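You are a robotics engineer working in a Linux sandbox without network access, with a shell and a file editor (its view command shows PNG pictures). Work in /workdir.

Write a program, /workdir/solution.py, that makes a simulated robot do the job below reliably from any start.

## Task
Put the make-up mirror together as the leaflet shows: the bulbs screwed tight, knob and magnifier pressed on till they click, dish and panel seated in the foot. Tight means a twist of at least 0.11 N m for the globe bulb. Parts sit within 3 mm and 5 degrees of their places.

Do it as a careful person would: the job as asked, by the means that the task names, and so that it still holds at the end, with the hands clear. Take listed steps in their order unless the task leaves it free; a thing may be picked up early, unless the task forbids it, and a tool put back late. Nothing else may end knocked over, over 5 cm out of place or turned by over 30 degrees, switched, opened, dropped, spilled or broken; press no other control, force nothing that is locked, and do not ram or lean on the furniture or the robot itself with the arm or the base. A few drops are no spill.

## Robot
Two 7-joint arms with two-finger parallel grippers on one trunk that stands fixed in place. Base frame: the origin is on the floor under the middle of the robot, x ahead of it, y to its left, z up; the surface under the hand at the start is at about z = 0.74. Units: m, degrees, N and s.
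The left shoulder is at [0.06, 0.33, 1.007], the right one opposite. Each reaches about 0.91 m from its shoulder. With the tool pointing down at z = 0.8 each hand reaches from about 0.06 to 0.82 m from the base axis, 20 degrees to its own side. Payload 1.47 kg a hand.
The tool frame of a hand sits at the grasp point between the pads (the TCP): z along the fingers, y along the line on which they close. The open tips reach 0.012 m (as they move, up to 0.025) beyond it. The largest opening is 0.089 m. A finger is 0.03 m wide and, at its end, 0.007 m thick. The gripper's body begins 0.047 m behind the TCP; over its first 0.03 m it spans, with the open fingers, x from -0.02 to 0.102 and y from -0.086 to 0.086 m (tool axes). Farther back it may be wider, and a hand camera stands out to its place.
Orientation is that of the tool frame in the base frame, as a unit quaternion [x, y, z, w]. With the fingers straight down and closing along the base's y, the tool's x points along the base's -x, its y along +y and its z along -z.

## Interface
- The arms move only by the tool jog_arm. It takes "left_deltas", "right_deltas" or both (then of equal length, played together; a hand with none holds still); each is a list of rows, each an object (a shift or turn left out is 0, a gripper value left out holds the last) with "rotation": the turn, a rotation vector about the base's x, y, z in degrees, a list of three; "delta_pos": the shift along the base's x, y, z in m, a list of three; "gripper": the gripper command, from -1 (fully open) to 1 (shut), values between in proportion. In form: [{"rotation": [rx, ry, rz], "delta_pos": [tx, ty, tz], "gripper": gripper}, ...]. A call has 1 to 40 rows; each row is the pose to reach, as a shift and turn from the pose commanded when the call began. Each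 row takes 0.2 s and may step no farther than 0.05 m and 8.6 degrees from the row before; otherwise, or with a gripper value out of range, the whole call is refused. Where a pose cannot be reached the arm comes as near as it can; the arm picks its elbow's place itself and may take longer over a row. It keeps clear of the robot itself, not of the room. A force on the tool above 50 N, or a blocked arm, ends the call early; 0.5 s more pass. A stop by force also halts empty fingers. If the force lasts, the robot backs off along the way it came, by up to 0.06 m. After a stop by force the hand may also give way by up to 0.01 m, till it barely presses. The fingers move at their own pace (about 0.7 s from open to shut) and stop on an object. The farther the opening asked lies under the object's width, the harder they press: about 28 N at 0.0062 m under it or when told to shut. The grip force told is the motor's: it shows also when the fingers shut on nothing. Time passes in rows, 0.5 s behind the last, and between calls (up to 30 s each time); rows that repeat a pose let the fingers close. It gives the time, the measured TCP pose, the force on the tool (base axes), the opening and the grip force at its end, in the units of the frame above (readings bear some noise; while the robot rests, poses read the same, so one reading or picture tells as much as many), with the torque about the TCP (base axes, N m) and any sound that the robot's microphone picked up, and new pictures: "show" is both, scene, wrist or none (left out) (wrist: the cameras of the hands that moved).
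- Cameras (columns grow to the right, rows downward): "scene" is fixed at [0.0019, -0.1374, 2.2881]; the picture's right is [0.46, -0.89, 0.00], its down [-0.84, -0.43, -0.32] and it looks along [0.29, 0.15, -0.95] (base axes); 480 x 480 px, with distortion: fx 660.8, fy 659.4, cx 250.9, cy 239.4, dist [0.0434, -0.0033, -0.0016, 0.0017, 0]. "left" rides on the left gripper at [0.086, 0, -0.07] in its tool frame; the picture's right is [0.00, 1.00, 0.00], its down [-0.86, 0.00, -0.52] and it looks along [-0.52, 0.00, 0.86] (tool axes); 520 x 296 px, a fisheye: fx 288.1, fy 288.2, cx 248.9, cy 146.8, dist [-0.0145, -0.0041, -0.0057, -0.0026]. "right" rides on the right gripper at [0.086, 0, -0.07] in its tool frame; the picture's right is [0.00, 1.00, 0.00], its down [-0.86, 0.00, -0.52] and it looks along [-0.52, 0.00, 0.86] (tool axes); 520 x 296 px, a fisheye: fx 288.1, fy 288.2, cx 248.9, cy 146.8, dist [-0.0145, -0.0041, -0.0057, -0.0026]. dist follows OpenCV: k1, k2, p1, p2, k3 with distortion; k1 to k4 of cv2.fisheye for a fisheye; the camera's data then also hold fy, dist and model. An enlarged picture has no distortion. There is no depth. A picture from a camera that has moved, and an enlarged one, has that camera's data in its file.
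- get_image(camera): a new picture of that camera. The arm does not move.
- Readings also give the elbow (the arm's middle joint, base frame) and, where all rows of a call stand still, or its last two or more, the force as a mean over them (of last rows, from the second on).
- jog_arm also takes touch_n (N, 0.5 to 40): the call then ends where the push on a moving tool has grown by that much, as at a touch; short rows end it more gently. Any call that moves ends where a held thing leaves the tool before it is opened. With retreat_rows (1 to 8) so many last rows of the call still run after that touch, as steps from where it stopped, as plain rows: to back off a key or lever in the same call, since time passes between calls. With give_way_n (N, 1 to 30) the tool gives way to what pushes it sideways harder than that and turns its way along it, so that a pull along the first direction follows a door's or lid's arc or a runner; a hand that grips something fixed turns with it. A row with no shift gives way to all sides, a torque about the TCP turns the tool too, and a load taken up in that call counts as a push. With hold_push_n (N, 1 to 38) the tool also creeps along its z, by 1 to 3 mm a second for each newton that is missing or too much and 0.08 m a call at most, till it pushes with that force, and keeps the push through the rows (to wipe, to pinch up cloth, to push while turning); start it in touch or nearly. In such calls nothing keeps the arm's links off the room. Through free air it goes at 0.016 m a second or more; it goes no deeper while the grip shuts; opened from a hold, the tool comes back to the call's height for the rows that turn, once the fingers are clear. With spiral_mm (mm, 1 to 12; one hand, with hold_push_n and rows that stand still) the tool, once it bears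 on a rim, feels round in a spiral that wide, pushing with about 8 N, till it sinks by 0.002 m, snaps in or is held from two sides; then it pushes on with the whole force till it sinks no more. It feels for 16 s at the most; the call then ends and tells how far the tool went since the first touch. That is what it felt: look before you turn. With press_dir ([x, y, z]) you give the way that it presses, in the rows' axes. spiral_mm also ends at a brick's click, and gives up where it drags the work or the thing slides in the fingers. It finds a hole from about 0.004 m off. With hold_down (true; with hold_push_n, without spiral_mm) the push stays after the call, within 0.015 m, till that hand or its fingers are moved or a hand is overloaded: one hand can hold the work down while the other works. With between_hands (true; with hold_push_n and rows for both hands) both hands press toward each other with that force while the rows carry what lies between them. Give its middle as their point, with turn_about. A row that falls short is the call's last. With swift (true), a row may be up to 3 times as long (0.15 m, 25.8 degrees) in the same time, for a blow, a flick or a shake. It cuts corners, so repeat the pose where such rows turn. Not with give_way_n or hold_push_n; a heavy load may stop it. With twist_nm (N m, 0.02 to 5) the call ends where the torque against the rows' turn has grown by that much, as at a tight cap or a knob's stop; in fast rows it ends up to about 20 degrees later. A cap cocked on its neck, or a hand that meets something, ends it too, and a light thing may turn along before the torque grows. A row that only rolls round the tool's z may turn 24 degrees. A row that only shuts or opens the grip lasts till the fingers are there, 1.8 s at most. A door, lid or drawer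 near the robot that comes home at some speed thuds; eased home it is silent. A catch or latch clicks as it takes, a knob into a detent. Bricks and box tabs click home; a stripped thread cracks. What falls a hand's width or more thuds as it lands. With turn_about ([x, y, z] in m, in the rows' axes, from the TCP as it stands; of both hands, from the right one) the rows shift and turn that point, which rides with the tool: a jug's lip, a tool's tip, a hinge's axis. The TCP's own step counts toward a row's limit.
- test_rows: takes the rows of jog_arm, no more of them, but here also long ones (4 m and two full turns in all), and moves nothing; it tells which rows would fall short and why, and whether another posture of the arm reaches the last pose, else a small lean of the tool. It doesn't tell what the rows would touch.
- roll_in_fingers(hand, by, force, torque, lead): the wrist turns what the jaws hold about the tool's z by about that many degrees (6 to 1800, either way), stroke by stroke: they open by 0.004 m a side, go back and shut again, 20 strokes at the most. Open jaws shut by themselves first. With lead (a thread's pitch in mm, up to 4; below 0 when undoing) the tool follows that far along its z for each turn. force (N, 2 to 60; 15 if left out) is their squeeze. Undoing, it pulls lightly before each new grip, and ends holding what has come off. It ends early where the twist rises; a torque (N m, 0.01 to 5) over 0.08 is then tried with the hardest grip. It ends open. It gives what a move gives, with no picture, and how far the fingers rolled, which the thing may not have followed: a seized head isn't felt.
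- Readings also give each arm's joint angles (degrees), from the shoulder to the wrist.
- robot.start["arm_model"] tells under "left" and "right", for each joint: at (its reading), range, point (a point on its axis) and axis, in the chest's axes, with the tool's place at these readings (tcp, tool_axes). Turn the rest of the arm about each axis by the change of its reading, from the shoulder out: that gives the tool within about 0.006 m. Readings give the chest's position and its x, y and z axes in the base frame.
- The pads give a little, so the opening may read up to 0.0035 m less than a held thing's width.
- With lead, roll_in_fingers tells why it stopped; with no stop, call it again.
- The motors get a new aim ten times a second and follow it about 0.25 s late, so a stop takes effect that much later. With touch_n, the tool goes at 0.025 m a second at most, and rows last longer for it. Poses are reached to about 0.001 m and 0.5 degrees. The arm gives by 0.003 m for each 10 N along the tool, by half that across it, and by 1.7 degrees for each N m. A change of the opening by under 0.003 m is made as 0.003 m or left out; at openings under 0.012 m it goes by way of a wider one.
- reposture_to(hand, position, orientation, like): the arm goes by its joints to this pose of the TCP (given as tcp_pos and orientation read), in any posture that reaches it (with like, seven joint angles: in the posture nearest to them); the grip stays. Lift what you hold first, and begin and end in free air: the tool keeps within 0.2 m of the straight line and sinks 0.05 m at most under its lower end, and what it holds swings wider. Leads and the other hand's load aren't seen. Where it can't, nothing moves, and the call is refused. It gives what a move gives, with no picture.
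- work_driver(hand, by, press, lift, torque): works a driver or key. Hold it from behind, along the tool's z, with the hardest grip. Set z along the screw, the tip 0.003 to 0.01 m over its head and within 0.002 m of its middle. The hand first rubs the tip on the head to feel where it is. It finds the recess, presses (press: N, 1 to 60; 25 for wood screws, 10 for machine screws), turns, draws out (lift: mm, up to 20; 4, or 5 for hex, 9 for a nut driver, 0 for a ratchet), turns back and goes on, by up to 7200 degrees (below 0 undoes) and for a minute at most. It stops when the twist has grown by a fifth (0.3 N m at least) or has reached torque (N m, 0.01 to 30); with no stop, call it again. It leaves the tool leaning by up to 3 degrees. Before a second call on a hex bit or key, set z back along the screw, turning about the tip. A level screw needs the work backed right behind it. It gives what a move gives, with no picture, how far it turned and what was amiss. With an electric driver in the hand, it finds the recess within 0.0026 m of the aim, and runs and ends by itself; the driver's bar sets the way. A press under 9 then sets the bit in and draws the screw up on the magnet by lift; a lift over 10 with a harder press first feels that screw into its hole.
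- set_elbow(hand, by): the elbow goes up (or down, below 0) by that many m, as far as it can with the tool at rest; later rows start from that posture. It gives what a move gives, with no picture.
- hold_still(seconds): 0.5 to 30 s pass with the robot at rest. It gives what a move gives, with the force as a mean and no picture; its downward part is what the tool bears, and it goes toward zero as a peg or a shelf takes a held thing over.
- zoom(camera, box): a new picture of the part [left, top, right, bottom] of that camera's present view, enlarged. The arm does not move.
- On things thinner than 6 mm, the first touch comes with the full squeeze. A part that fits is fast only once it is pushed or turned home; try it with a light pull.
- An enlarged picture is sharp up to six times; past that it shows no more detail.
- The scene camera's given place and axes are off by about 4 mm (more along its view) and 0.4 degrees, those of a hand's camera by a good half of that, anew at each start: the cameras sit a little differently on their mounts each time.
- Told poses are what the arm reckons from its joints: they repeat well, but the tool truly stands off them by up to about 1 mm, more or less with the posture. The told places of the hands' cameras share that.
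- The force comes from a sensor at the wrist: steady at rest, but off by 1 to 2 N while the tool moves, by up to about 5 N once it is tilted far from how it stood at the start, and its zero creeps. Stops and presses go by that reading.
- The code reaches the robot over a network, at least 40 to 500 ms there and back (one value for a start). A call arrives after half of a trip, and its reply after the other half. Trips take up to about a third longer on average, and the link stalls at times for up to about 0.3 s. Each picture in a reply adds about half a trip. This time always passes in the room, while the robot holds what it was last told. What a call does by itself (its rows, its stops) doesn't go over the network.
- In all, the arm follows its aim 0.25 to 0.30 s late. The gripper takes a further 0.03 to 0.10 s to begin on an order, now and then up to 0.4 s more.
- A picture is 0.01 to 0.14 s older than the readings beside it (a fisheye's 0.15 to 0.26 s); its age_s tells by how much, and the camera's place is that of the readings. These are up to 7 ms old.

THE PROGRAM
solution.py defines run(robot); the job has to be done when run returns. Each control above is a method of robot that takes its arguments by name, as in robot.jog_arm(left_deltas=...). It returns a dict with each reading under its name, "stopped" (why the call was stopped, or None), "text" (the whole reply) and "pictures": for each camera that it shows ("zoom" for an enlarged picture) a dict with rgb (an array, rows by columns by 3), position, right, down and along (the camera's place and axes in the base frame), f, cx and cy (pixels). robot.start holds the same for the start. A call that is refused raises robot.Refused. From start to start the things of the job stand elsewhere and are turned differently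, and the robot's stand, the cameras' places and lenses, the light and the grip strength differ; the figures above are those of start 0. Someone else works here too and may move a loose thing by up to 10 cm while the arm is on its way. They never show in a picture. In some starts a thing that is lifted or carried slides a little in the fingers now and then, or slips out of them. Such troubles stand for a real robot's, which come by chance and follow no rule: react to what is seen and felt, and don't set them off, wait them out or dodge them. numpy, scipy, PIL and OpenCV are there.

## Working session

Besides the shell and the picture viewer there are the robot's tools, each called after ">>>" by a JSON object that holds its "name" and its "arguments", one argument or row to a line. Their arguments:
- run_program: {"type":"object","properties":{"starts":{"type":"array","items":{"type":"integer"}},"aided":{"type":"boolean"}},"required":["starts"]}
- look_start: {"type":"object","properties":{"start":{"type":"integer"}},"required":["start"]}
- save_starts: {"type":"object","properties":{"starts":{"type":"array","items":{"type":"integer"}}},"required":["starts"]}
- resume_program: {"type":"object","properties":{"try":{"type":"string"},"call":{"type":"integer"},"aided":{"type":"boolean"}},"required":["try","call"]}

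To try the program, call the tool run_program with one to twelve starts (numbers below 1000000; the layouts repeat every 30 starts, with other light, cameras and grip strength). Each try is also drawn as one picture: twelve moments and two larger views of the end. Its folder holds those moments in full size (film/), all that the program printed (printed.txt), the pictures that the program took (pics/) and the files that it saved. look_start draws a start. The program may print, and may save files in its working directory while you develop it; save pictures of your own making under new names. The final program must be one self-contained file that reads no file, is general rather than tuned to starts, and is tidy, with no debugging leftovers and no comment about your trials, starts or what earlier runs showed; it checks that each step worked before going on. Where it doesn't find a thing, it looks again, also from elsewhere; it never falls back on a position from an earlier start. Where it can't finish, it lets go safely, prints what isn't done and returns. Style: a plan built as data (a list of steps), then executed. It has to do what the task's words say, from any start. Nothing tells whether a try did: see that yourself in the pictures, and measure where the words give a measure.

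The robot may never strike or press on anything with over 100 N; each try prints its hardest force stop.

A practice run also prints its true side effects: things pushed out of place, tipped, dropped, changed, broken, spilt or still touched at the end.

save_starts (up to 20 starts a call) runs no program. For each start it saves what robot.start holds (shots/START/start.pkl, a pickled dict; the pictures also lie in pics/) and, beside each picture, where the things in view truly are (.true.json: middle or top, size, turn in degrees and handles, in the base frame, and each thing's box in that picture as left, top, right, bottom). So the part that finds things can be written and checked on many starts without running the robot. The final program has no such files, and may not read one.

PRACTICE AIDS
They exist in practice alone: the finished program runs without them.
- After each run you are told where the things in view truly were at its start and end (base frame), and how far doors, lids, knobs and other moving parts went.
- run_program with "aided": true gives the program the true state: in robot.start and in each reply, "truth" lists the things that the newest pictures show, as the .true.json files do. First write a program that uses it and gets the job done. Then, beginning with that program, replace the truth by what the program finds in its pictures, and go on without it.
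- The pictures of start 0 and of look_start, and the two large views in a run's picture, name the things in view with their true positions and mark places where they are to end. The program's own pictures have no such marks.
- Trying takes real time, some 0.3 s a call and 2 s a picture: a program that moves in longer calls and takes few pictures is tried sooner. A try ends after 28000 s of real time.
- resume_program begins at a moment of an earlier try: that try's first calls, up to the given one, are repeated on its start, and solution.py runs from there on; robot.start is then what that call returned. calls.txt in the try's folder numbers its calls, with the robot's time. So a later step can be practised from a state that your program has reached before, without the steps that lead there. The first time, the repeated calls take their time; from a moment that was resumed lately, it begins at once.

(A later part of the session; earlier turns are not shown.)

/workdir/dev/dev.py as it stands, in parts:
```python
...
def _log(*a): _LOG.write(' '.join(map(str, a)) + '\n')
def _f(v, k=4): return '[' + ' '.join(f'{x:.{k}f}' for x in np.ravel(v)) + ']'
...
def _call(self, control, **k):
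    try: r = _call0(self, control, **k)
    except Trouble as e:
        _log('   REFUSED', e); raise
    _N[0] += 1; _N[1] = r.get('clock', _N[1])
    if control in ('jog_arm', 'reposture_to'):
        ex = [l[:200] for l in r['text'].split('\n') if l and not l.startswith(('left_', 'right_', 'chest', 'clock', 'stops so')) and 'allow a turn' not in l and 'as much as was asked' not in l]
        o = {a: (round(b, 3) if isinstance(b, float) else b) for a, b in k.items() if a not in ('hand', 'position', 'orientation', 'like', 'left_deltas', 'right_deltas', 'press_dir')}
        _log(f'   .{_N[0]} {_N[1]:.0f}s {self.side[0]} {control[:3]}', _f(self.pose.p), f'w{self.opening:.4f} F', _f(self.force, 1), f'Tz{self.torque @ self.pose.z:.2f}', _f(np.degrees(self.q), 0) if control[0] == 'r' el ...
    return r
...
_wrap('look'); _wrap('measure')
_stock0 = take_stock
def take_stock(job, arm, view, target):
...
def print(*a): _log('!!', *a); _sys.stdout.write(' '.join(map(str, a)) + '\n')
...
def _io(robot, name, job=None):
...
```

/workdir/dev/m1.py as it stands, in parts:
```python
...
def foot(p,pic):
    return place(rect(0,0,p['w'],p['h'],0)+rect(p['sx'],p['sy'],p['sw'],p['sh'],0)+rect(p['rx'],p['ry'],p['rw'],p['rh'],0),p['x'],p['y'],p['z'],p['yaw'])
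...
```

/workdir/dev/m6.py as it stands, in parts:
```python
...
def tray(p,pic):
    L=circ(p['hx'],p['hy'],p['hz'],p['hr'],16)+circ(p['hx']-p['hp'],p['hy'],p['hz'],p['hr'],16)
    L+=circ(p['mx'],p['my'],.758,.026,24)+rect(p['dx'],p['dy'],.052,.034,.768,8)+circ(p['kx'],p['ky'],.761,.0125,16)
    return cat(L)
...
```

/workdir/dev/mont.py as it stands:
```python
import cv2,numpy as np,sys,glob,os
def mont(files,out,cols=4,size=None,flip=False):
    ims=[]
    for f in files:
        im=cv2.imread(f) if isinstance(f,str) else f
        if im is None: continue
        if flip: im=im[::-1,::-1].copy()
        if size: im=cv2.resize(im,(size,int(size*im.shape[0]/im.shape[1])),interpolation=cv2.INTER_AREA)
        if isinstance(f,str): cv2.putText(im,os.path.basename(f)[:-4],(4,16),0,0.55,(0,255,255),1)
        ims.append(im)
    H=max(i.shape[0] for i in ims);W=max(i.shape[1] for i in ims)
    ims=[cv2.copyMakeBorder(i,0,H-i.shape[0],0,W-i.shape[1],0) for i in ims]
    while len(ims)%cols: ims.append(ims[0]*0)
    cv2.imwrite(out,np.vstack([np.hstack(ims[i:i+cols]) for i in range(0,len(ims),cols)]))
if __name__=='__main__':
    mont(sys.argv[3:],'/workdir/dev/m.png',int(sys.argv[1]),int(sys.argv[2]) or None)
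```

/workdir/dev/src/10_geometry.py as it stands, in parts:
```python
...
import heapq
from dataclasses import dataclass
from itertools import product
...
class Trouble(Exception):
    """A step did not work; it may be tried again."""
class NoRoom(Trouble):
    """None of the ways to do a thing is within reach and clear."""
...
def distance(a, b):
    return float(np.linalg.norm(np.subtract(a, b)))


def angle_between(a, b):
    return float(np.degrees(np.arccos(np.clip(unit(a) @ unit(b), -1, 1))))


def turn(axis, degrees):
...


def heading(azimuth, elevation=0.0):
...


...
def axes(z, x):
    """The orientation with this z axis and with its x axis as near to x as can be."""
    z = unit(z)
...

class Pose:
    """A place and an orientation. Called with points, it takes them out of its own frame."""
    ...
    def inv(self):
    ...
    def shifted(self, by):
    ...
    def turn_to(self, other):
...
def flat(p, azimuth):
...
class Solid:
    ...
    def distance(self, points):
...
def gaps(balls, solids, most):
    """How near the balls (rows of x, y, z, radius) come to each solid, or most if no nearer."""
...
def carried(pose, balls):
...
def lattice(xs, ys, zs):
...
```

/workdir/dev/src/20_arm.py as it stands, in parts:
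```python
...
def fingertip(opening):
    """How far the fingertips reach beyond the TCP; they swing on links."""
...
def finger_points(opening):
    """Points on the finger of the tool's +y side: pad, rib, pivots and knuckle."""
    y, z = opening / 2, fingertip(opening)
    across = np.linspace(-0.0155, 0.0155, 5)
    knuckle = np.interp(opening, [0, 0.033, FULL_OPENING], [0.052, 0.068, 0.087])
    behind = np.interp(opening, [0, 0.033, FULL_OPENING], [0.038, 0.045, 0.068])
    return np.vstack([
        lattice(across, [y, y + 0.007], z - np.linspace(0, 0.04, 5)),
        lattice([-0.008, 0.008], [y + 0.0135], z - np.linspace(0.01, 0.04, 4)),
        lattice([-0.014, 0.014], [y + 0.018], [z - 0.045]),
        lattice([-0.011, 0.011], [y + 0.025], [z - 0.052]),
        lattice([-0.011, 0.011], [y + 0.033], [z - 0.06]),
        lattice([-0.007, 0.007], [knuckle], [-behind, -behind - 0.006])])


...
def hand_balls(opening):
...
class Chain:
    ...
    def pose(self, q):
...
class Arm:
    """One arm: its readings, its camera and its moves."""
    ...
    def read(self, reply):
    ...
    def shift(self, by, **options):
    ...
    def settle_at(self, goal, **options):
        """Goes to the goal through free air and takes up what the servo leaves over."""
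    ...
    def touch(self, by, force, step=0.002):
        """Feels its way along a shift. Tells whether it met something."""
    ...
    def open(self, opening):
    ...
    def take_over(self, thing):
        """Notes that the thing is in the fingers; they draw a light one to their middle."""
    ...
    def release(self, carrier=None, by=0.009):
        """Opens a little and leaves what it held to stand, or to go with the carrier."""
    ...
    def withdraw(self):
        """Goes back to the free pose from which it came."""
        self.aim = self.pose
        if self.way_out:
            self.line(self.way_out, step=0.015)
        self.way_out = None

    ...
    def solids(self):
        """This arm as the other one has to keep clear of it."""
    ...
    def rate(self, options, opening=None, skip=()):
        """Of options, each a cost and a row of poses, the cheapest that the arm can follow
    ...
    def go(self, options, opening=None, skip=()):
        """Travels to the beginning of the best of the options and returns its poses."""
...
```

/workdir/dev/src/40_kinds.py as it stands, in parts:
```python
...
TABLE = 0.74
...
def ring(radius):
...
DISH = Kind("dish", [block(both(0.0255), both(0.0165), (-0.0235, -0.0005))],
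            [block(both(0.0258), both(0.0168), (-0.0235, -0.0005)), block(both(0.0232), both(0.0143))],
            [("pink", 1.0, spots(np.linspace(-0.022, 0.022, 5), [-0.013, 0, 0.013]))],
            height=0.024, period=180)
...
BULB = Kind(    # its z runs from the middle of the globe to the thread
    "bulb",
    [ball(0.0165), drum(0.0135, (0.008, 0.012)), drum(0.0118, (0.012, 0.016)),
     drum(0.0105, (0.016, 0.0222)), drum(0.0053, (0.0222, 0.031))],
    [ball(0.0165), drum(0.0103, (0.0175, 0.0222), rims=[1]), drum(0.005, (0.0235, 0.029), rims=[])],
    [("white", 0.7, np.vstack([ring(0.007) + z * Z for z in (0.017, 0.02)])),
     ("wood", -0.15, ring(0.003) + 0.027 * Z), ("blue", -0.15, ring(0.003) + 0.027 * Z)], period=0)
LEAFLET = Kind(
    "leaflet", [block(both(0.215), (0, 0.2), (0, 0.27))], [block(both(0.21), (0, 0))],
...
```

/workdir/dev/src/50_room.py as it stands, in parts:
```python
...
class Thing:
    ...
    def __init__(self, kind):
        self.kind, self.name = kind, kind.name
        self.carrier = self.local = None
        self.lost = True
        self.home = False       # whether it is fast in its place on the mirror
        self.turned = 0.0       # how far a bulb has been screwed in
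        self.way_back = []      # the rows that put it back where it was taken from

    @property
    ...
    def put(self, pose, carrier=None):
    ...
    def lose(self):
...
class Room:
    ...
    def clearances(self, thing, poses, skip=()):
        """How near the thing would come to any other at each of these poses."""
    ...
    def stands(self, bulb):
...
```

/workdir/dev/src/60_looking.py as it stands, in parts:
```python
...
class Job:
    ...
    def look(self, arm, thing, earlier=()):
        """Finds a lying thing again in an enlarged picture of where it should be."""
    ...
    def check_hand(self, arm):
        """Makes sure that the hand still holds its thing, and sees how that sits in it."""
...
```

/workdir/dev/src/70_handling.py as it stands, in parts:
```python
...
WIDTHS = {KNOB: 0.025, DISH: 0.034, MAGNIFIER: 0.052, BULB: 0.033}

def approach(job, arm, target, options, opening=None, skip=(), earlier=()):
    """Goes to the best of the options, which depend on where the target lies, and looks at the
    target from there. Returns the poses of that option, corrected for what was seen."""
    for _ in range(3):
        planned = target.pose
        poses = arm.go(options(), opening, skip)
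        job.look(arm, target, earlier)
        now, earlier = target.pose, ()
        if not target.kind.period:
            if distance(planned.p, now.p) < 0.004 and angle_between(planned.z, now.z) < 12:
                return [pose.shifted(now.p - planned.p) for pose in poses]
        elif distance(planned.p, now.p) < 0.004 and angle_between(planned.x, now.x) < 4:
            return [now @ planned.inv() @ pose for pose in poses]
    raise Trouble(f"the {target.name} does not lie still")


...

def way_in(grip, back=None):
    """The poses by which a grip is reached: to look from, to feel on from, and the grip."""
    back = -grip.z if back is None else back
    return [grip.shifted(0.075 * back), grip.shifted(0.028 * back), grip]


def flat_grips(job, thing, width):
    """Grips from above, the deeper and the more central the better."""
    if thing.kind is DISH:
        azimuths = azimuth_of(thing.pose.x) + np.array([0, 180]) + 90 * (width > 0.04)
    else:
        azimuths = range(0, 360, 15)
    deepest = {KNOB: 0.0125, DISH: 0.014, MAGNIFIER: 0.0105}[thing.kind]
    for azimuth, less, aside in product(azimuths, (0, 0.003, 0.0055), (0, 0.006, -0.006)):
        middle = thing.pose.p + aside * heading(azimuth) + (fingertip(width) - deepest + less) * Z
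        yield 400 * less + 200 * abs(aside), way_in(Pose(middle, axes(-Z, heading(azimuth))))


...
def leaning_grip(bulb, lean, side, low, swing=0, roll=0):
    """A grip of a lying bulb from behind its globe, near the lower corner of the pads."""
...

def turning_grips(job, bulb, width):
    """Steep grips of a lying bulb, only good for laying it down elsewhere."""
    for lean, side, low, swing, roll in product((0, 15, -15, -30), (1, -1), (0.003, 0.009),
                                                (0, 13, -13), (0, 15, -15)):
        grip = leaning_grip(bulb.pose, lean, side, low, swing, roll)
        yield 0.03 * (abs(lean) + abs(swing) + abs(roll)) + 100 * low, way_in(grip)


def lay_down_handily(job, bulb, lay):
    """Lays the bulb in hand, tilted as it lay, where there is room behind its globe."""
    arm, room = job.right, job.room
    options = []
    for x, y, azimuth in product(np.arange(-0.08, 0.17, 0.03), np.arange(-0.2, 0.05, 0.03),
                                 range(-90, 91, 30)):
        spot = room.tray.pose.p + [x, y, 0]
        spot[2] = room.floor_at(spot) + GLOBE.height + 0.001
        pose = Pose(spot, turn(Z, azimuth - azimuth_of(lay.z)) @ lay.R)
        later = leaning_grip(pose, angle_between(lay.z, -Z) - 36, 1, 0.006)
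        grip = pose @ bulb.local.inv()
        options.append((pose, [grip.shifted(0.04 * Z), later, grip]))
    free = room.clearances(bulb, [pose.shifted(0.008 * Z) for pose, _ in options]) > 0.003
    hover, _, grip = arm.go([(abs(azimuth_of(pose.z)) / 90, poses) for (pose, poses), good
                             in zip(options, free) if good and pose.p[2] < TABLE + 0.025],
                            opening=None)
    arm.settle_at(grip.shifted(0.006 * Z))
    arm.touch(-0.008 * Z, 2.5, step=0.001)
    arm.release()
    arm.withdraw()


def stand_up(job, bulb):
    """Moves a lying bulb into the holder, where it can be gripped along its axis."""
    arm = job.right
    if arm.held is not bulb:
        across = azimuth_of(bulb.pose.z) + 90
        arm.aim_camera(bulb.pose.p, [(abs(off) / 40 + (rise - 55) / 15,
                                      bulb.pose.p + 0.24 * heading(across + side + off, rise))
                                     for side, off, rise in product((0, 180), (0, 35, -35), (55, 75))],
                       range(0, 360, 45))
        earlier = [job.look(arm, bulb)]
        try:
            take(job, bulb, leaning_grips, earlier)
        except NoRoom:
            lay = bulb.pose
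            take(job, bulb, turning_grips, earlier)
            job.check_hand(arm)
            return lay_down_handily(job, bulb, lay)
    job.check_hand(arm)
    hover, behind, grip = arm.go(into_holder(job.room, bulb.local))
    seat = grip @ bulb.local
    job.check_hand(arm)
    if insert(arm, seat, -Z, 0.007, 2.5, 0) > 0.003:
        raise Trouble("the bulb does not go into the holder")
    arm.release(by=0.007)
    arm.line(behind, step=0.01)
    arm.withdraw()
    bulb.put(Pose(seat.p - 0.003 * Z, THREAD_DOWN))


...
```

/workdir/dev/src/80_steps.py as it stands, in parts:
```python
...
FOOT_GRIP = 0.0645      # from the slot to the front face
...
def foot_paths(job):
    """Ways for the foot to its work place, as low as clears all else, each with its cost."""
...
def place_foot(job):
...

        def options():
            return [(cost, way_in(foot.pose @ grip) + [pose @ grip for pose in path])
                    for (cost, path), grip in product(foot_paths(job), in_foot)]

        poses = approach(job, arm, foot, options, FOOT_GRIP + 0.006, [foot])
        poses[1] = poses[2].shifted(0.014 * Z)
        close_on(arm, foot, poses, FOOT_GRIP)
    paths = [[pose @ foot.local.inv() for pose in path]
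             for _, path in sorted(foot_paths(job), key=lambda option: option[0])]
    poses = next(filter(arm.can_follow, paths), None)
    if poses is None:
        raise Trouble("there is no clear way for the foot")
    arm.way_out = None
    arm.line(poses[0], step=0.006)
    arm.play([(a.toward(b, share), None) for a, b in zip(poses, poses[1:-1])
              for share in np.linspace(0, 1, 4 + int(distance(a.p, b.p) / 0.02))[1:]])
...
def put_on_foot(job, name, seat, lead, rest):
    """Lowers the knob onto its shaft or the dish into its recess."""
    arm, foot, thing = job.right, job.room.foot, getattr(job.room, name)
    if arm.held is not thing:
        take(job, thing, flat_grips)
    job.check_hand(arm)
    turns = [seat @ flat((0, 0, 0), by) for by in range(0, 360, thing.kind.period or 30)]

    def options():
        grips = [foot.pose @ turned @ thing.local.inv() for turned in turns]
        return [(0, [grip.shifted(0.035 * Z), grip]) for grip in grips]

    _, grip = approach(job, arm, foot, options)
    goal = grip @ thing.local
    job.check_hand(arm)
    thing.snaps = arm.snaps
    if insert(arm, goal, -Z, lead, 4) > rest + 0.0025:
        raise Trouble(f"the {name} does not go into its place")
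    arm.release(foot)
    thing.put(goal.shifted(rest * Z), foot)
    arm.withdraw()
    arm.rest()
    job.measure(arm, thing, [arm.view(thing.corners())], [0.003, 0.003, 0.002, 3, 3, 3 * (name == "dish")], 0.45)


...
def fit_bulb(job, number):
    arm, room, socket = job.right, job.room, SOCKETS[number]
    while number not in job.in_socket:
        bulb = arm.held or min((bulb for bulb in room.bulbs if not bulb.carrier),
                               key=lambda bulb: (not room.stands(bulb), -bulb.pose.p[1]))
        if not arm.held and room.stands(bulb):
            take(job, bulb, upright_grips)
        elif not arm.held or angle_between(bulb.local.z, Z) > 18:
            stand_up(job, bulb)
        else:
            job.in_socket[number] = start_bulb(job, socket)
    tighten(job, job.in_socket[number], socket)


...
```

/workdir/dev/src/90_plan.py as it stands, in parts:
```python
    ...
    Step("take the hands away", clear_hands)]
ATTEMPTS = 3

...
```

```bash
cd /workdir; cut -c1-200 runs/019_start0/log.txt; ls runs/019_start0
```

```text
== step 0 find the parts at call 0 0s real 0
   .1 2s l rep [0.3905 0.3726 1.0678] w0.0888 F [-0.1 -0.3 0.0] Tz0.00 [6 -15 -16 114 4 96 -170] 
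   .3 6s l jog [0.3907 0.3734 1.0675] w0.0328 F [-0.4 0.0 0.3] Tz0.01 j7 -170 
   .6 8s l jog [0.3905 0.3736 1.0675] w0.0888 F [-0.3 -0.2 0.2] Tz0.01 j7 -170 
  stock 3s wall -0.500 panel [0.390 0.429 0.788] -67 foot [0.397 0.126 0.774] -104 leaflet [0.639 0.188 0.740] -85
   .12 20s r rep [0.3922 -0.2135 1.0693] w0.0888 F [0.0 0.1 0.0] Tz-0.01 [-42 -23 42 115 25 97 -165] 
   .14 23s r jog [0.3921 -0.2135 1.0692] w0.0328 F [0.0 0.1 0.1] Tz-0.01 j7 -164 
   .17 26s r jog [0.3921 -0.2135 1.0692] w0.0884 F [0.0 0.2 0.2] Tz-0.00 j7 -164 
  look  #23 bulb [0.5456 -0.1370 0.7565] d [0.5 0.1 -0.0] rot [-1.00 0.08 0.03] m [0.68 0.68 0.81] seen [1.00]
  look  #24 bulb [0.4387 -0.3145 0.7565] d [2.0 0.1 -0.0] rot [-0.95 -0.33 0.02] m [0.72 0.72 0.70] seen [1.00]
  look  #25 knob [0.2941 -0.1766 0.7610] d [-0.3 0.5 0.0] rot [0.00 0.00 1.00] m [0.65] seen [1.00]
  look  #26 dish [0.3607 -0.1774 0.7680] d [0.7 1.1 0.0] rot [-0.0 0.0 -0.8] m [0.79 0.32] seen [1.00]
  look  #27 magnifier [0.4475 -0.1889 0.7580] d [0.6 0.0 0.0] rot [-0.00 -0.00 1.00] m [0.83] seen [1.00]
  stock 8s wall -0.500 tray [0.372 -0.122 0.757] -1 bulb [0.311 -0.049 0.780] -180 bulb [0.373 -0.050 0.780] -180 bulb [0.435 -0.107 0.780] -180 bulb [0.435 -0.050 0.780] -180 bulb [0.546 -0.137 0.756
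== step 1 stand the foot facing the robot at call 27 27s real 31
   .28 33s l rep [0.3299 0.5003 1.0799] w0.0888 F [0.0 0.1 -0.1] Tz-0.01 [-11 -32 -16 127 -8 85 -158] 
   .30 41s r jog [0.3921 -0.2136 1.0692] w0.0704 F [0.1 -0.2 0.1] Tz-0.00 j7 -164 
   .31 45s r rep [0.3723 0.1318 0.8601] w0.0704 F [0.3 -0.1 -0.5] Tz0.01 [54 23 2 105 -1 52 -19] 
  look  #33 foot [0.3951 0.1262 0.7740] d [-1.5 0.5 0.0] rot [-0.0 -0.0 -0.2] m [0.97] seen [0.95]
   .34 48s r jog [0.3719 0.1320 0.7986] w0.0704 F [0.1 -0.3 0.4] Tz0.00 j7 -18 
   .35 48s r jog [0.3702 0.1320 0.7990] w0.0704 F [0.0 -0.5 0.4] Tz-0.01 j7 -18 
   .36 51s r jog [0.3714 0.1328 0.7864] w0.0704 F [-0.5 -0.5 2.4] Tz0.03 j7 -18 {'touch_n': 5}
   .37 52s r jog [0.3711 0.1332 0.7876] w0.0648 F [-2.3 0.5 2.9] Tz-0.17 j7 -18 
   .38 54s r jog [0.3708 0.1331 0.8014] w0.0648 F [0.1 0.1 -9.2] Tz0.00 j7 -18 
   .39 58s r jog [0.5010 0.1330 0.8023] w0.0648 F [-0.6 -0.8 -9.4] Tz0.00 j7 -42 
   .40 59s r jog [0.5004 0.1328 0.7943] w0.0648 F [0.2 -0.3 -9.4] Tz-0.01 j7 -42 
   .41 63s r jog [0.5002 0.1332 0.7874] w0.0648 F [-0.8 -0.9 -6.8] Tz0.02 j7 -41 {'touch_n': 8}
   .42 65s r jog [0.4999 0.1332 0.7865] w0.0704 F [0.1 -0.2 -0.1] Tz-0.01 j7 -41 
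   .43 66s r jog [0.5004 0.1331 0.8676] w0.0704 F [0.1 -0.2 -0.2] Tz-0.01 j7 -42 
  look  #45 foot [0.5251 0.1322 0.7740] d [0.1 0.2 0.0] rot [-0.0 -0.0 -0.4] m [0.96] seen [0.85]
== step 2 put the knob on its shaft at call 45 68s real 71
   .46 70s r jog [0.5004 0.1332 0.8672] w0.0384 F [0.1 -0.3 -0.2] Tz-0.01 j7 -42 
   .47 73s r rep [0.2938 -0.1771 0.8487] w0.0384 F [0.0 -0.4 -0.1] Tz-0.01 [7 -30 29 163 20 46 4] 
  look  #49 knob [0.2954 -0.1771 0.7610] d [1.3 -0.5 0.0] rot [-0.00 0.00 1.00] m [0.68] seen [1.00]
   .50 75s r jog [0.2956 -0.1771 0.8019] w0.0384 F [0.1 -0.4 -0.1] Tz-0.01 j7 4 
   .51 78s r jog [0.2954 -0.1772 0.7852] w0.0384 F [0.0 -0.4 -0.1] Tz0.00 j7 5 {'touch_n': 5}
!! put the knob on its shaft: the fingers met something on their way to the knob
   .53 81s r jog [0.2933 -0.1764 0.8492] w0.0384 F [0.1 -0.3 -0.1] Tz-0.01 j7 4 
   .54 82s l jog [0.3299 0.5003 1.0798] w0.0888 F [-0.2 0.2 0.1] Tz-0.01 j7 -158 
   .55 83s r rep [0.2953 -0.1773 0.8487] w0.0384 F [0.0 -0.4 -0.2] Tz-0.01 [7 -30 29 163 20 45 4] 
  look FAIL #57 knob [0.2954 -0.1771 0.7610] d [0.0 0.0 0.0] rot [-0.00 0.00 1.00] m [0.06 0.03 0.10] seen [1.00]
!! put the knob on its shaft: the knob is not where it was
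   .59 86s r jog [0.2954 -0.1773 0.8488] w0.0384 F [0.2 -0.2 -0.1] Tz-0.01 j7 3 
   .60 90s r rep [0.2540 -0.1907 1.0673] w0.0384 F [0.1 -0.2 -0.2] Tz-0.00 [1 -40 12 134 21 100 -150] 
  look  #63 knob [0.3113 -0.2028 0.7610] d [0.4 0.3 0.0] rot [0.00 0.00 1.00] m [0.64] seen [1.00]
  stock 1s wall -0.500 knob [0.311 -0.203 0.761] -0
   .64 95s r rep [0.3108 -0.2034 0.8484] w0.0384 F [0.1 -0.2 0.1] Tz-0.01 [1 -30 28 163 19 45 -77] 
  look  #66 knob [0.3123 -0.2019 0.7610] d [1.0 0.9 0.0] rot [-0.00 -0.00 1.00] m [0.72] seen [1.00]
   .67 97s r jog [0.3126 -0.2018 0.8018] w0.0384 F [-0.1 -0.3 -0.2] Tz-0.00 j7 -76 
   .68 99s r jog [0.3134 -0.2016 0.7919] w0.0384 F [-0.1 -0.3 1.9] Tz-0.01 j7 -76 {'touch_n': 5}
!! put the knob on its shaft: the fingers met something on their way to the knob
!! Not done: put the knob on its shaft; press the knob till it clicks; seat the dish; seat the panel; steady the mirror; screw in bulb 1; screw in bulb 2; screw in bulb 3; screw in bulb 4; screw in bu
== end 68 calls 99s real 102
calls.txt
film
film.png
log.txt
pics
printed.txt
solution.py
state0.pkl
state1.pkl
state2.pkl
v0023_look_bulb0.jpg
v0024_look_bulb0.jpg
v0025_look_knob0.jpg
v0026_look_dish0.jpg
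v0027_look_magnifier0.jpg
v0033_look_foot0.jpg
v0045_look_foot0.jpg
v0049_look_knob0.jpg
v0057_lookFAIL_knob0.jpg
v0063_look_knob0.jpg
v0066_look_knob0.jpg
```

```bash
cd /workdir/dev; cat > off.py <<'E'
"""offline access to a saved state:  from off import *; job=load('019_start0',2)"""
import os,sys,glob,time,pickle
os.chdir('/tmp')
exec(''.join(open(f).read() for f in sorted(glob.glob('/workdir/dev/src/*.py')))+open('/workdir/dev/dev.py').read())
del print
np.set_printoptions(precision=4,suppress=True,linewidth=170)
class Rob:
    class Refused(Exception): pass
def load(run,step): return _io(Rob(),f'/workdir/runs/{run}/state{step}.pkl')[0]
E
cat > t7.py <<'E'
from off import *
job=load('019_start0',2); k=job.room.knob; k.put(Pose([.3123,-.2019,.761]))
for w in (.039,.032):
    t=time.time(); c,poses,q=job.right.rate(flat_grips(job,k,.025),w,[k]); print(w,c,time.time()-t)
    if poses: print(poses[-1].p,poses[-1].x,gaps(carried(poses[-1],hand_balls(w)),job.room.dish.solids()+job.room.tray.solids(),.02))
E
python3 t7.py
python3 - <<'E'
p='src/20_arm.py'; s=open(p).read()
s=s.replace('''    across = np.linspace(-0.0155, 0.0155, 5)
''','')
s=s.replace('''        lattice(across, [y, y + 0.007], z - np.linspace(0, 0.04, 5)),
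        lattice([-0.008, 0.008], [y + 0.0135], z - np.linspace(0.01, 0.04, 4)),
''','''        lattice(np.linspace(-0.0155, 0.0155, 13), [y, y + 0.0035, y + 0.007], [z]),
        lattice(np.linspace(-0.0155, 0.0155, 5), [y, y + 0.007], z - np.linspace(0.006, 0.04, 6)),
        lattice(np.linspace(-0.008, 0.008, 5), [y + 0.0135], z - np.linspace(0.01, 0.04, 5)),
''')
s=s.replace('''        if self.way_out:
            self.line''','''        if self.way_out and distance(self.way_out.p, self.pose.p) > 0.003:
            self.line''')
open(p,'w').write(s)
E
python3 t7.py
```

```text
0.039 inf 0.058325767517089844
0.032 inf 0.05983281135559082
0.039 inf 0.07467913627624512
0.032 inf 0.07578754425048828
```

```bash
cd /workdir/dev; python3 - <<'E'
p='src/40_kinds.py'; s=open(p).read()
s=s.replace("ring(0.003) + 0.027 * Z)], period=0)","ring(0.003) + 0.027 * Z)],\n    height=0.0165, period=0)")
open(p,'w').write(s)
p='src/70_handling.py'; s=open(p).read()
a=s.index('def approach('); b=s.index('def way_in(')
s=s[:a]+'''def corrected(job, arm, target, pose, earlier=()):
    """Looks at the target once more and returns the pose, planned for it, as it has to be now."""
    planned = target.pose
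    job.look(arm, target, earlier)
    now, is_round = target.pose, not target.kind.period
    if distance(planned.p, now.p) > 0.005 or np.linalg.norm(planned.turn_to(now)) > (15 if is_round else 4):
        raise Trouble(f"the {target.name} lies otherwise than it did")
    return pose.shifted(now.p - planned.p) if is_round else now @ planned.inv() @ pose


def reach(arm, goal, thing):
    """Feels its way to the goal, on which nothing is to be met."""
    arm.aim = arm.pose
    if arm.touch(goal.p - arm.pose.p, 5) and distance(goal.p, arm.pose.p) > 0.002:
        raise Trouble(f"the fingers met something on their way to the {thing.name}")


def close_on(arm, thing, near, grip, width):
    """Goes on from the near pose to the grip and takes hold of the thing there."""
    arm.settle_at(grip.shifted(near))
    reach(arm, grip, thing)
    try:
        arm.grip(width)
    except Trouble:
        thing.lose()
        raise
    thing.lay = thing.pose
    arm.take_over(thing)


def take(job, thing, grips, earlier=()):
    """Picks a small part up with the right hand, in the best of the ways that grips offers."""
    arm = job.right
    widths = [WIDTHS[thing.kind]] + [0.052] * (thing.kind is DISH)
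    for width, spare in product(widths, (0.014, 0.007)):
        try:
            _, near, grip = arm.go(grips(job, thing, width), width + spare, [thing])
        except NoRoom:
            continue
        reach(arm, near, thing)
        close_on(arm, thing, near.p - grip.p, corrected(job, arm, thing, grip, earlier), width)
        arm.shift(0.02 * Z, step=0.01)
        return arm.withdraw()
    raise NoRoom(f"there is no room to grip the {thing.name}")


def fetch(job, thing, grips, earlier=()):
    """Picks a small part up; lays its neighbours aside first if they leave no room."""
    room = job.room
    neighbours = sorted((other for other in room.things if other.kind in WIDTHS and not other.carrier
                         and other is not thing and distance(other.pose.p, thing.pose.p) < 0.09
                         and not room.stands(other)),
                        key=lambda other: distance(other.pose.p, thing.pose.p))
    for neighbour in neighbours:
        try:
            return take(job, thing, grips, earlier)
        except NoRoom:
            with suppress(NoRoom):
                take(job, neighbour, steep_grips if neighbour.kind is BULB else flat_grips)
        if job.right.held:
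            lay_down(job)
    take(job, thing, grips, earlier)


def lay_down(job):
    """Lays what the right hand holds on a free part of the table, tilted as it lay; a bulb with
    room for the hand behind its globe."""
    arm, room, thing = job.right, job.room, job.right.held
    job.check_hand(arm)
    places = [Pose([*room.tray.pose.p[:2] + (x, y), TABLE + thing.kind.height + 0.001],
                   turn(Z, by) @ thing.lay.R)
              for x, y, by in product(np.arange(-0.06, 0.22, 0.03), np.arange(-0.26, 0.02, 0.03),
                                      range(0, 360, 45))]
    options = []
    for place, free in zip(places, room.clearances(thing, places)):
        grip = place @ thing.local.inv()
        later = [leaning_grip(place, max(20, angle_between(place.z, -Z) - 36), 1, 0.006)]
        if free > 0.012 and place.p[1] > room.wall + 0.1:
            options.append((100 * max(0.0, 0.045 - free),
                            [grip.shifted(0.04 * Z), *later * (thing.kind is BULB), grip]))
    grip = arm.go(options)[-1]
    arm.settle_at(grip.shifted(0.006 * Z))
    arm.touch(-0.009 * Z, 2.5, step=0.001)
    arm.release()
    arm.withdraw()


'''+s[b:]
s=s.replace('''    for azimuth, less, aside in product(azimuths, (0, 0.003, 0.0055), (0, 0.006, -0.006)):
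        middle = thing.pose.p + aside * heading(azimuth) + (fingertip(width) - deepest + less) * Z
        yield 400 * less + 200 * abs(aside), way_in(Pose(middle, axes(-Z, heading(azimuth))))
''','''    for azimuth, less, aside, across in product(azimuths, (0, 0.003, 0.0055),
                                                (0, 0.005, -0.005, 0.01, -0.01), (0, 0.002, -0.002)):
        offset = Pose([aside, across, deepest - less - fingertip(width)])
        yield (400 * less + 4e4 * aside ** 2 + 800 * abs(across),
               way_in(Pose(thing.pose.p, axes(-Z, heading(azimuth))) @ offset))
''')
s=s.replace("def turning_grips","def steep_grips")
a=s.index('def lay_down_handily'); b=s.index('def stand_up')
s=s[:a]+s[b:]
s=s.replace('''            lay = bulb.pose
            take(job, bulb, turning_grips, earlier)
            job.check_hand(arm)
            return lay_down_handily(job, bulb, lay)
''','''            fetch(job, bulb, steep_grips, earlier)
            return lay_down(job)
''')
s=s.replace("grip.shifted(0.075 * back), grip.shifted(0.028 * back)","grip.shifted(0.065 * back), grip.shifted(0.03 * back)")
open(p,'w').write(s)
p='src/10_geometry.py'; s=open(p).read()
s=s.replace("from dataclasses","from contextlib import suppress\nfrom dataclasses")
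open(p,'w').write(s)
p='src/50_room.py'; s=open(p).read()
s=s.replace("        self.way_back = []      # the rows that put it back where it was taken from\n","        self.lay = None         # its pose when it was picked up\n")
open(p,'w').write(s)
p='src/80_steps.py'; s=open(p).read()
a=s.index('        def options():\n            return [(cost, way_in(foot'); b=s.index('    paths = [[pose')
s=s[:a]+'''        grip = arm.go([(cost, way_in(foot.pose @ grip) + [pose @ grip for pose in path])
                       for (cost, path), grip in product(foot_paths(job), in_foot)],
                      FOOT_GRIP + 0.006, [foot])[2]
        grip = corrected(job, arm, foot, grip)
        reach(arm, grip.shifted(0.02 * Z), foot)
        close_on(arm, foot, 0.02 * Z, corrected(job, arm, foot, grip), FOOT_GRIP)
'''+s[b:]
a=s.index('    turns = [seat @ flat'); b=s.index('    job.check_hand(arm)\n    thing.snaps')
s=s[:a]+'''    grips = [foot.pose @ seat @ flat((0, 0, 0), by) @ thing.local.inv()
             for by in range(0, 360, thing.kind.period or 30)]
    _, grip = arm.go([(0, [grip.shifted(0.035 * Z), grip]) for grip in grips])
    goal = corrected(job, arm, foot, grip) @ thing.local
'''+s[b:]
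s=s.replace("take(job, thing, flat_grips)","fetch(job, thing, flat_grips)").replace("take(job, bulb, upright_grips)","fetch(job, bulb, upright_grips)")
open(p,'w').write(s)
p='src/90_plan.py'; s=open(p).read()
s=s.replace("ATTEMPTS = 3","ATTEMPTS = 5")
open(p,'w').write(s)
p='dev.py'; s=open(p).read()
s=s.replace('''and 'allow a turn' not in l and 'as much as was asked' not in l]''','''and 'allow a turn' not in l and 'as much as was asked' not in l] + ['STOP'] * bool(r['stopped'])''')
s=s.replace("_stock0 = ",'''_rate0 = Arm.rate
def _rate(self, options, *a, **k):
    t = _tm.time(); options = list(options); r = _rate0(self, options, *a, **k)
    if len(options) > 40 or r[0] > 8: _log(f'  rate {_sys._getframe(2).f_code.co_name} {len(options)} options cost {r[0]:.1f} {_tm.time() - t:.1f}s', *([_f(r[1][-1].z, 2), _f(r[1][-1].x, 2)] if r[1] else []))
    return r
Arm.rate = _rate
_stock0 = ''')
open(p,'w').write(s)
E
python3 t7.py; sh build.sh dev.py
```

```text
Traceback (most recent call last):
  File "/workdir/dev/t7.py", line 4, in <module>
    t=time.time(); c,poses,q=job.right.rate(flat_grips(job,k,.025),w,[k]); print(w,c,time.time()-t)
                             ~~~~~~~~~~~~~~^^^^^^^^^^^^^^^^^^^^^^^^^^^^^^
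  File "<string>", line 1939, in _rate
ValueError: call stack is not deep enough
```

>>> {"name": "run_program", "arguments": {
  "starts": [0]
}}

```text
start 0: the program ran to its end; ended at 192 s after 130 calls; force stops 0; side effects: vm dish is still touched; picture: runs/020_start0/film.png
truly, at the start (base frame, m): mirror foot middle [0.395, 0.127, 0.762], turned -104.0 degrees; mirror panel middle [0.377, 0.424, 0.782], turned -68.0 degrees; pink ring dish middle [0.362, -0.177, 0.756], turned 0.0 degrees; globe bulb middle [0.312, -0.049, 0.771], turned 90.0 degrees; globe bulb middle [0.374, -0.049, 0.771], turned 90.0 degrees; globe bulb middle [0.436, -0.049, 0.771], turned 90.0 degrees; globe bulb middle [0.539, -0.135, 0.756], turned 175.0 degrees; globe bulb middle [0.433, -0.317, 0.756], turned -161.0 degrees; globe bulb middle [0.436, -0.106, 0.771], turned 90.0 degrees; dimmer knob middle [0.296, -0.177, 0.752], turned 90.0 degrees; round magnifier middle [0.449, -0.189, 0.751], turned -53.0 degrees; mirror leaflet middle [0.73, 0.202, 0.873], turned -85.0 degrees; blue parts tray middle [0.374, -0.121, 0.749], turned -90.0 degrees; foam mirror rest middle [0.39, 0.43, 0.755], turned -68.0 degrees
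truly, at the end (base frame, m): mirror foot middle [0.524, 0.132, 0.762], turned -91.0 degrees; mirror panel middle [0.377, 0.424, 0.782], turned -68.0 degrees; pink ring dish middle [0.495, 0.17, 0.816], turned 92.0 degrees; globe bulb middle [0.312, -0.049, 0.771], turned 90.0 degrees; globe bulb middle [0.374, -0.049, 0.771], turned 90.0 degrees; globe bulb middle [0.436, -0.049, 0.771], turned 90.0 degrees; globe bulb middle [0.539, -0.135, 0.756], turned 175.0 degrees; globe bulb middle [0.433, -0.317, 0.756], turned -161.0 degrees; globe bulb middle [0.436, -0.106, 0.771], turned 90.0 degrees; dimmer knob middle [0.494, 0.096, 0.785], turned 119.0 degrees; round magnifier middle [0.449, -0.189, 0.751], turned -53.0 degrees; mirror leaflet middle [0.73, 0.202, 0.873], turned -85.0 degrees; blue parts tray middle [0.374, -0.121, 0.749], turned -90.0 degrees
seat the dish: the foot is not where it was
seat the dish: the foot is not where it was
seat the dish: the foot is not where it was
seat the dish: the foot is not where it was
seat the dish: the foot is not where it was
Not done: seat the dish; seat the panel; steady the mirror; screw in bulb 1; screw in bulb 2; screw in bulb 3; screw in bulb 4; screw in bulb 5; screw in bulb 6; put the magnifier on its peg; press the magnifier till it clicks
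```

```bash
cd /workdir; sed -i 's/_sys._getframe(2).f_code.co_name/_sys._getframe(1).f_back and _sys._getframe(2).f_code.co_name/' dev/dev.py; sed -n '/== step 2/,/^!! seat/p' runs/020_start0/log.txt | cut -c1-170; cd runs/020_start0; python3 ../../dev/mont.py 4 380 $(ls v*.jpg | sed -n '9,20p')
```

```text
== step 2 put the knob on its shaft at call 47 73s real 77
  rate take 1080 options cost 3.2 1.5s [0.00 0.00 -1.00] [0.97 0.26 0.00]
   .48 76s r jog [0.4988 0.1324 0.8667] w0.0384 F [0.3 -0.4 -0.3] Tz0.00 j7 -41 
   .49 79s r rep [0.2939 -0.1759 0.8387] w0.0384 F [0.0 -0.3 -0.1] Tz-0.01 [7 -28 29 164 20 43 4] 
   .51 84s r jog [0.2947 -0.1760 0.8039] w0.0384 F [0.1 -0.2 0.0] Tz-0.01 j7 5 {'touch_n': 5}
  look  #52 knob [0.2953 -0.1774 0.7610] d [1.0 -1.4 0.0] rot [-0.00 0.00 1.00] m [0.71] seen [1.00]
   .53 86s r jog [0.2951 -0.1775 0.8041] w0.0384 F [-0.2 -0.3 0.0] Tz-0.01 j7 5 
   .54 90s r jog [0.2954 -0.1778 0.7733] w0.0384 F [0.0 -0.1 0.0] Tz-0.01 j7 7 {'touch_n': 5}
   .55 91s r jog [0.2955 -0.1778 0.7735] w0.0248 F [0.1 -0.3 0.2] Tz0.00 j7 7 
   .56 92s r jog [0.2951 -0.1775 0.7932] w0.0248 F [0.1 -0.4 -0.5] Tz-0.01 j7 5 
   .57 93s r jog [0.2946 -0.1763 0.8397] w0.0248 F [0.0 -0.2 -0.4] Tz-0.01 j7 4 
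  measure  #58 knob [0.2949 -0.1764 0.8273] d [0.4 0.1 -0.1] rot [-0.01 -0.00 1.00] m [0.90] seen [0.75]
   .59 96s r rep [0.4938 0.0955 0.8397] w0.0248 F [0.0 -0.2 -0.1] Tz-0.02 [44 34 1 91 -1 55 1] 
  look  #61 foot [0.5239 0.1315 0.7740] d [-0.7 0.3 -0.0] rot [0.0 0.0 0.1] m [0.96] seen [0.88]
  measure  #62 knob [0.4941 0.0953 0.8278] d [-0.4 -0.1 0.4] rot [0.00 -0.00 1.00] m [0.89] seen [0.78]
   .63 99s r jog [0.4937 0.0963 0.8180] w0.0248 F [0.1 -0.2 0.1] Tz-0.01 j7 1 
   .64 102s r jog [0.4937 0.0962 0.8072] w0.0248 F [0.4 -0.3 0.6] Tz-0.01 j7 1 {'touch_n': 4} STOP
   .65 103s r jog [0.4936 0.0962 0.8071] w0.0336 F [0.2 -0.1 0.1] Tz-0.01 j7 1 
   .66 104s r jog [0.4936 0.0949 0.8405] w0.0336 F [0.1 -0.1 -0.3] Tz-0.00 j7 0 
  measure  #68 knob [0.4943 0.0976 0.7957] d [0.8 1.8 0.7] rot [0.01 0.07 1.00] m [0.76] seen [1.00]
== step 3 press the knob till it clicks at call 68 105s real 109
   .69 107s r jog [0.4937 0.0949 0.8403] w0.0000 F [0.1 0.0 -0.1] Tz-0.01 j7 0 
   .70 108s r rep [0.4944 0.1013 0.8497] w0.0000 F [-0.3 -0.2 0.2] Tz-0.01 [45 36 0 85 -3 62 18] 
   .72 110s r jog [0.4938 0.0993 0.8245] w0.0000 F [0.2 -0.3 -0.2] Tz-0.01 j7 18 
   .73 111s r jog [0.4951 0.1001 0.8248] w0.0000 F [0.0 -0.1 0.0] Tz-0.01 j7 18 
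   .74 114s r jog [0.4955 0.0999 0.8191] w0.0000 F [-0.1 0.0 0.7] Tz-0.01 j7 18 {'touch_n': 3} STOP
   .75 116s r jog [0.4957 0.1007 0.8180] w0.0000 F [-4.8 -3.2 19.0] Tz-0.00 j7 18 {'hold_push_n': 18}
   .76 118s r jog [0.4955 0.1004 0.8175] w0.0000 F [-8.3 -6.7 25.3] Tz-0.03 j7 18 {'hold_push_n': 25} heard: snap
   .77 120s r jog [0.4933 0.0991 0.8317] w0.0000 F [0.0 -0.1 -0.1] Tz-0.01 j7 18 
== step 4 seat the dish at call 77 120s real 124
  rate take 90 options cost 1.3 0.1s [0.00 0.00 -1.00] [1.00 -0.00 0.00]
   .78 122s r rep [0.3607 -0.1776 0.8439] w0.0000 F [0.4 0.0 -0.1] Tz-0.01 [13 -14 14 154 5 40 23] 
   .79 123s r jog [0.3608 -0.1766 0.8440] w0.0476 F [0.0 0.1 0.0] Tz-0.01 j7 23 
   .81 129s r jog [0.3604 -0.1767 0.8087] w0.0476 F [0.0 -0.1 -0.1] Tz-0.01 j7 24 {'touch_n': 5}
  look  #82 dish [0.3612 -0.1773 0.7680] d [0.5 -0.5 -0.0] rot [0.0 -0.0 -0.3] m [0.78 0.27] seen [1.00]
   .83 130s r jog [0.3609 -0.1778 0.8087] w0.0476 F [0.1 -0.1 0.0] Tz-0.01 j7 24 
   .84 131s r jog [0.3622 -0.1771 0.8089] w0.0476 F [0.0 0.0 0.1] Tz-0.01 j7 25 
   .85 135s r jog [0.3614 -0.1774 0.7787] w0.0476 F [0.0 -0.1 0.0] Tz-0.01 j7 26 {'touch_n': 5}
   .86 136s r jog [0.3614 -0.1774 0.7789] w0.0340 F [-0.1 -0.1 0.2] Tz-0.01 j7 26 
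   .87 137s r jog [0.3600 -0.1771 0.7990] w0.0340 F [-0.1 0.0 0.0] Tz-0.00 j7 25 
   .88 138s r jog [0.3604 -0.1772 0.8435] w0.0340 F [0.0 -0.2 0.0] Tz-0.00 j7 23 
  measure  #89 dish [0.3614 -0.1773 0.8338] d [1.3 0.1 -1.2] rot [-0.6 -2.5 -0.5] m [0.57] seen [0.83]
   .90 141s r rep [0.4634 -0.0018 0.9236] w0.0340 F [-0.4 -0.1 0.1] Tz-0.02 [29 11 9 111 4 57 -8] 
   .91 142s r rep [0.4942 0.1664 0.8365] w0.0340 F [0.1 -0.2 -0.1] Tz-0.01 [47 44 1 76 1 59 -41] 
  look FAIL #93 foot [0.5239 0.1315 0.7740] d [0.0 0.0 0.0] rot [0.0 0.0 0.0] m [0.93] seen [0.51]
!! seat the dish: the foot is not where it was
```

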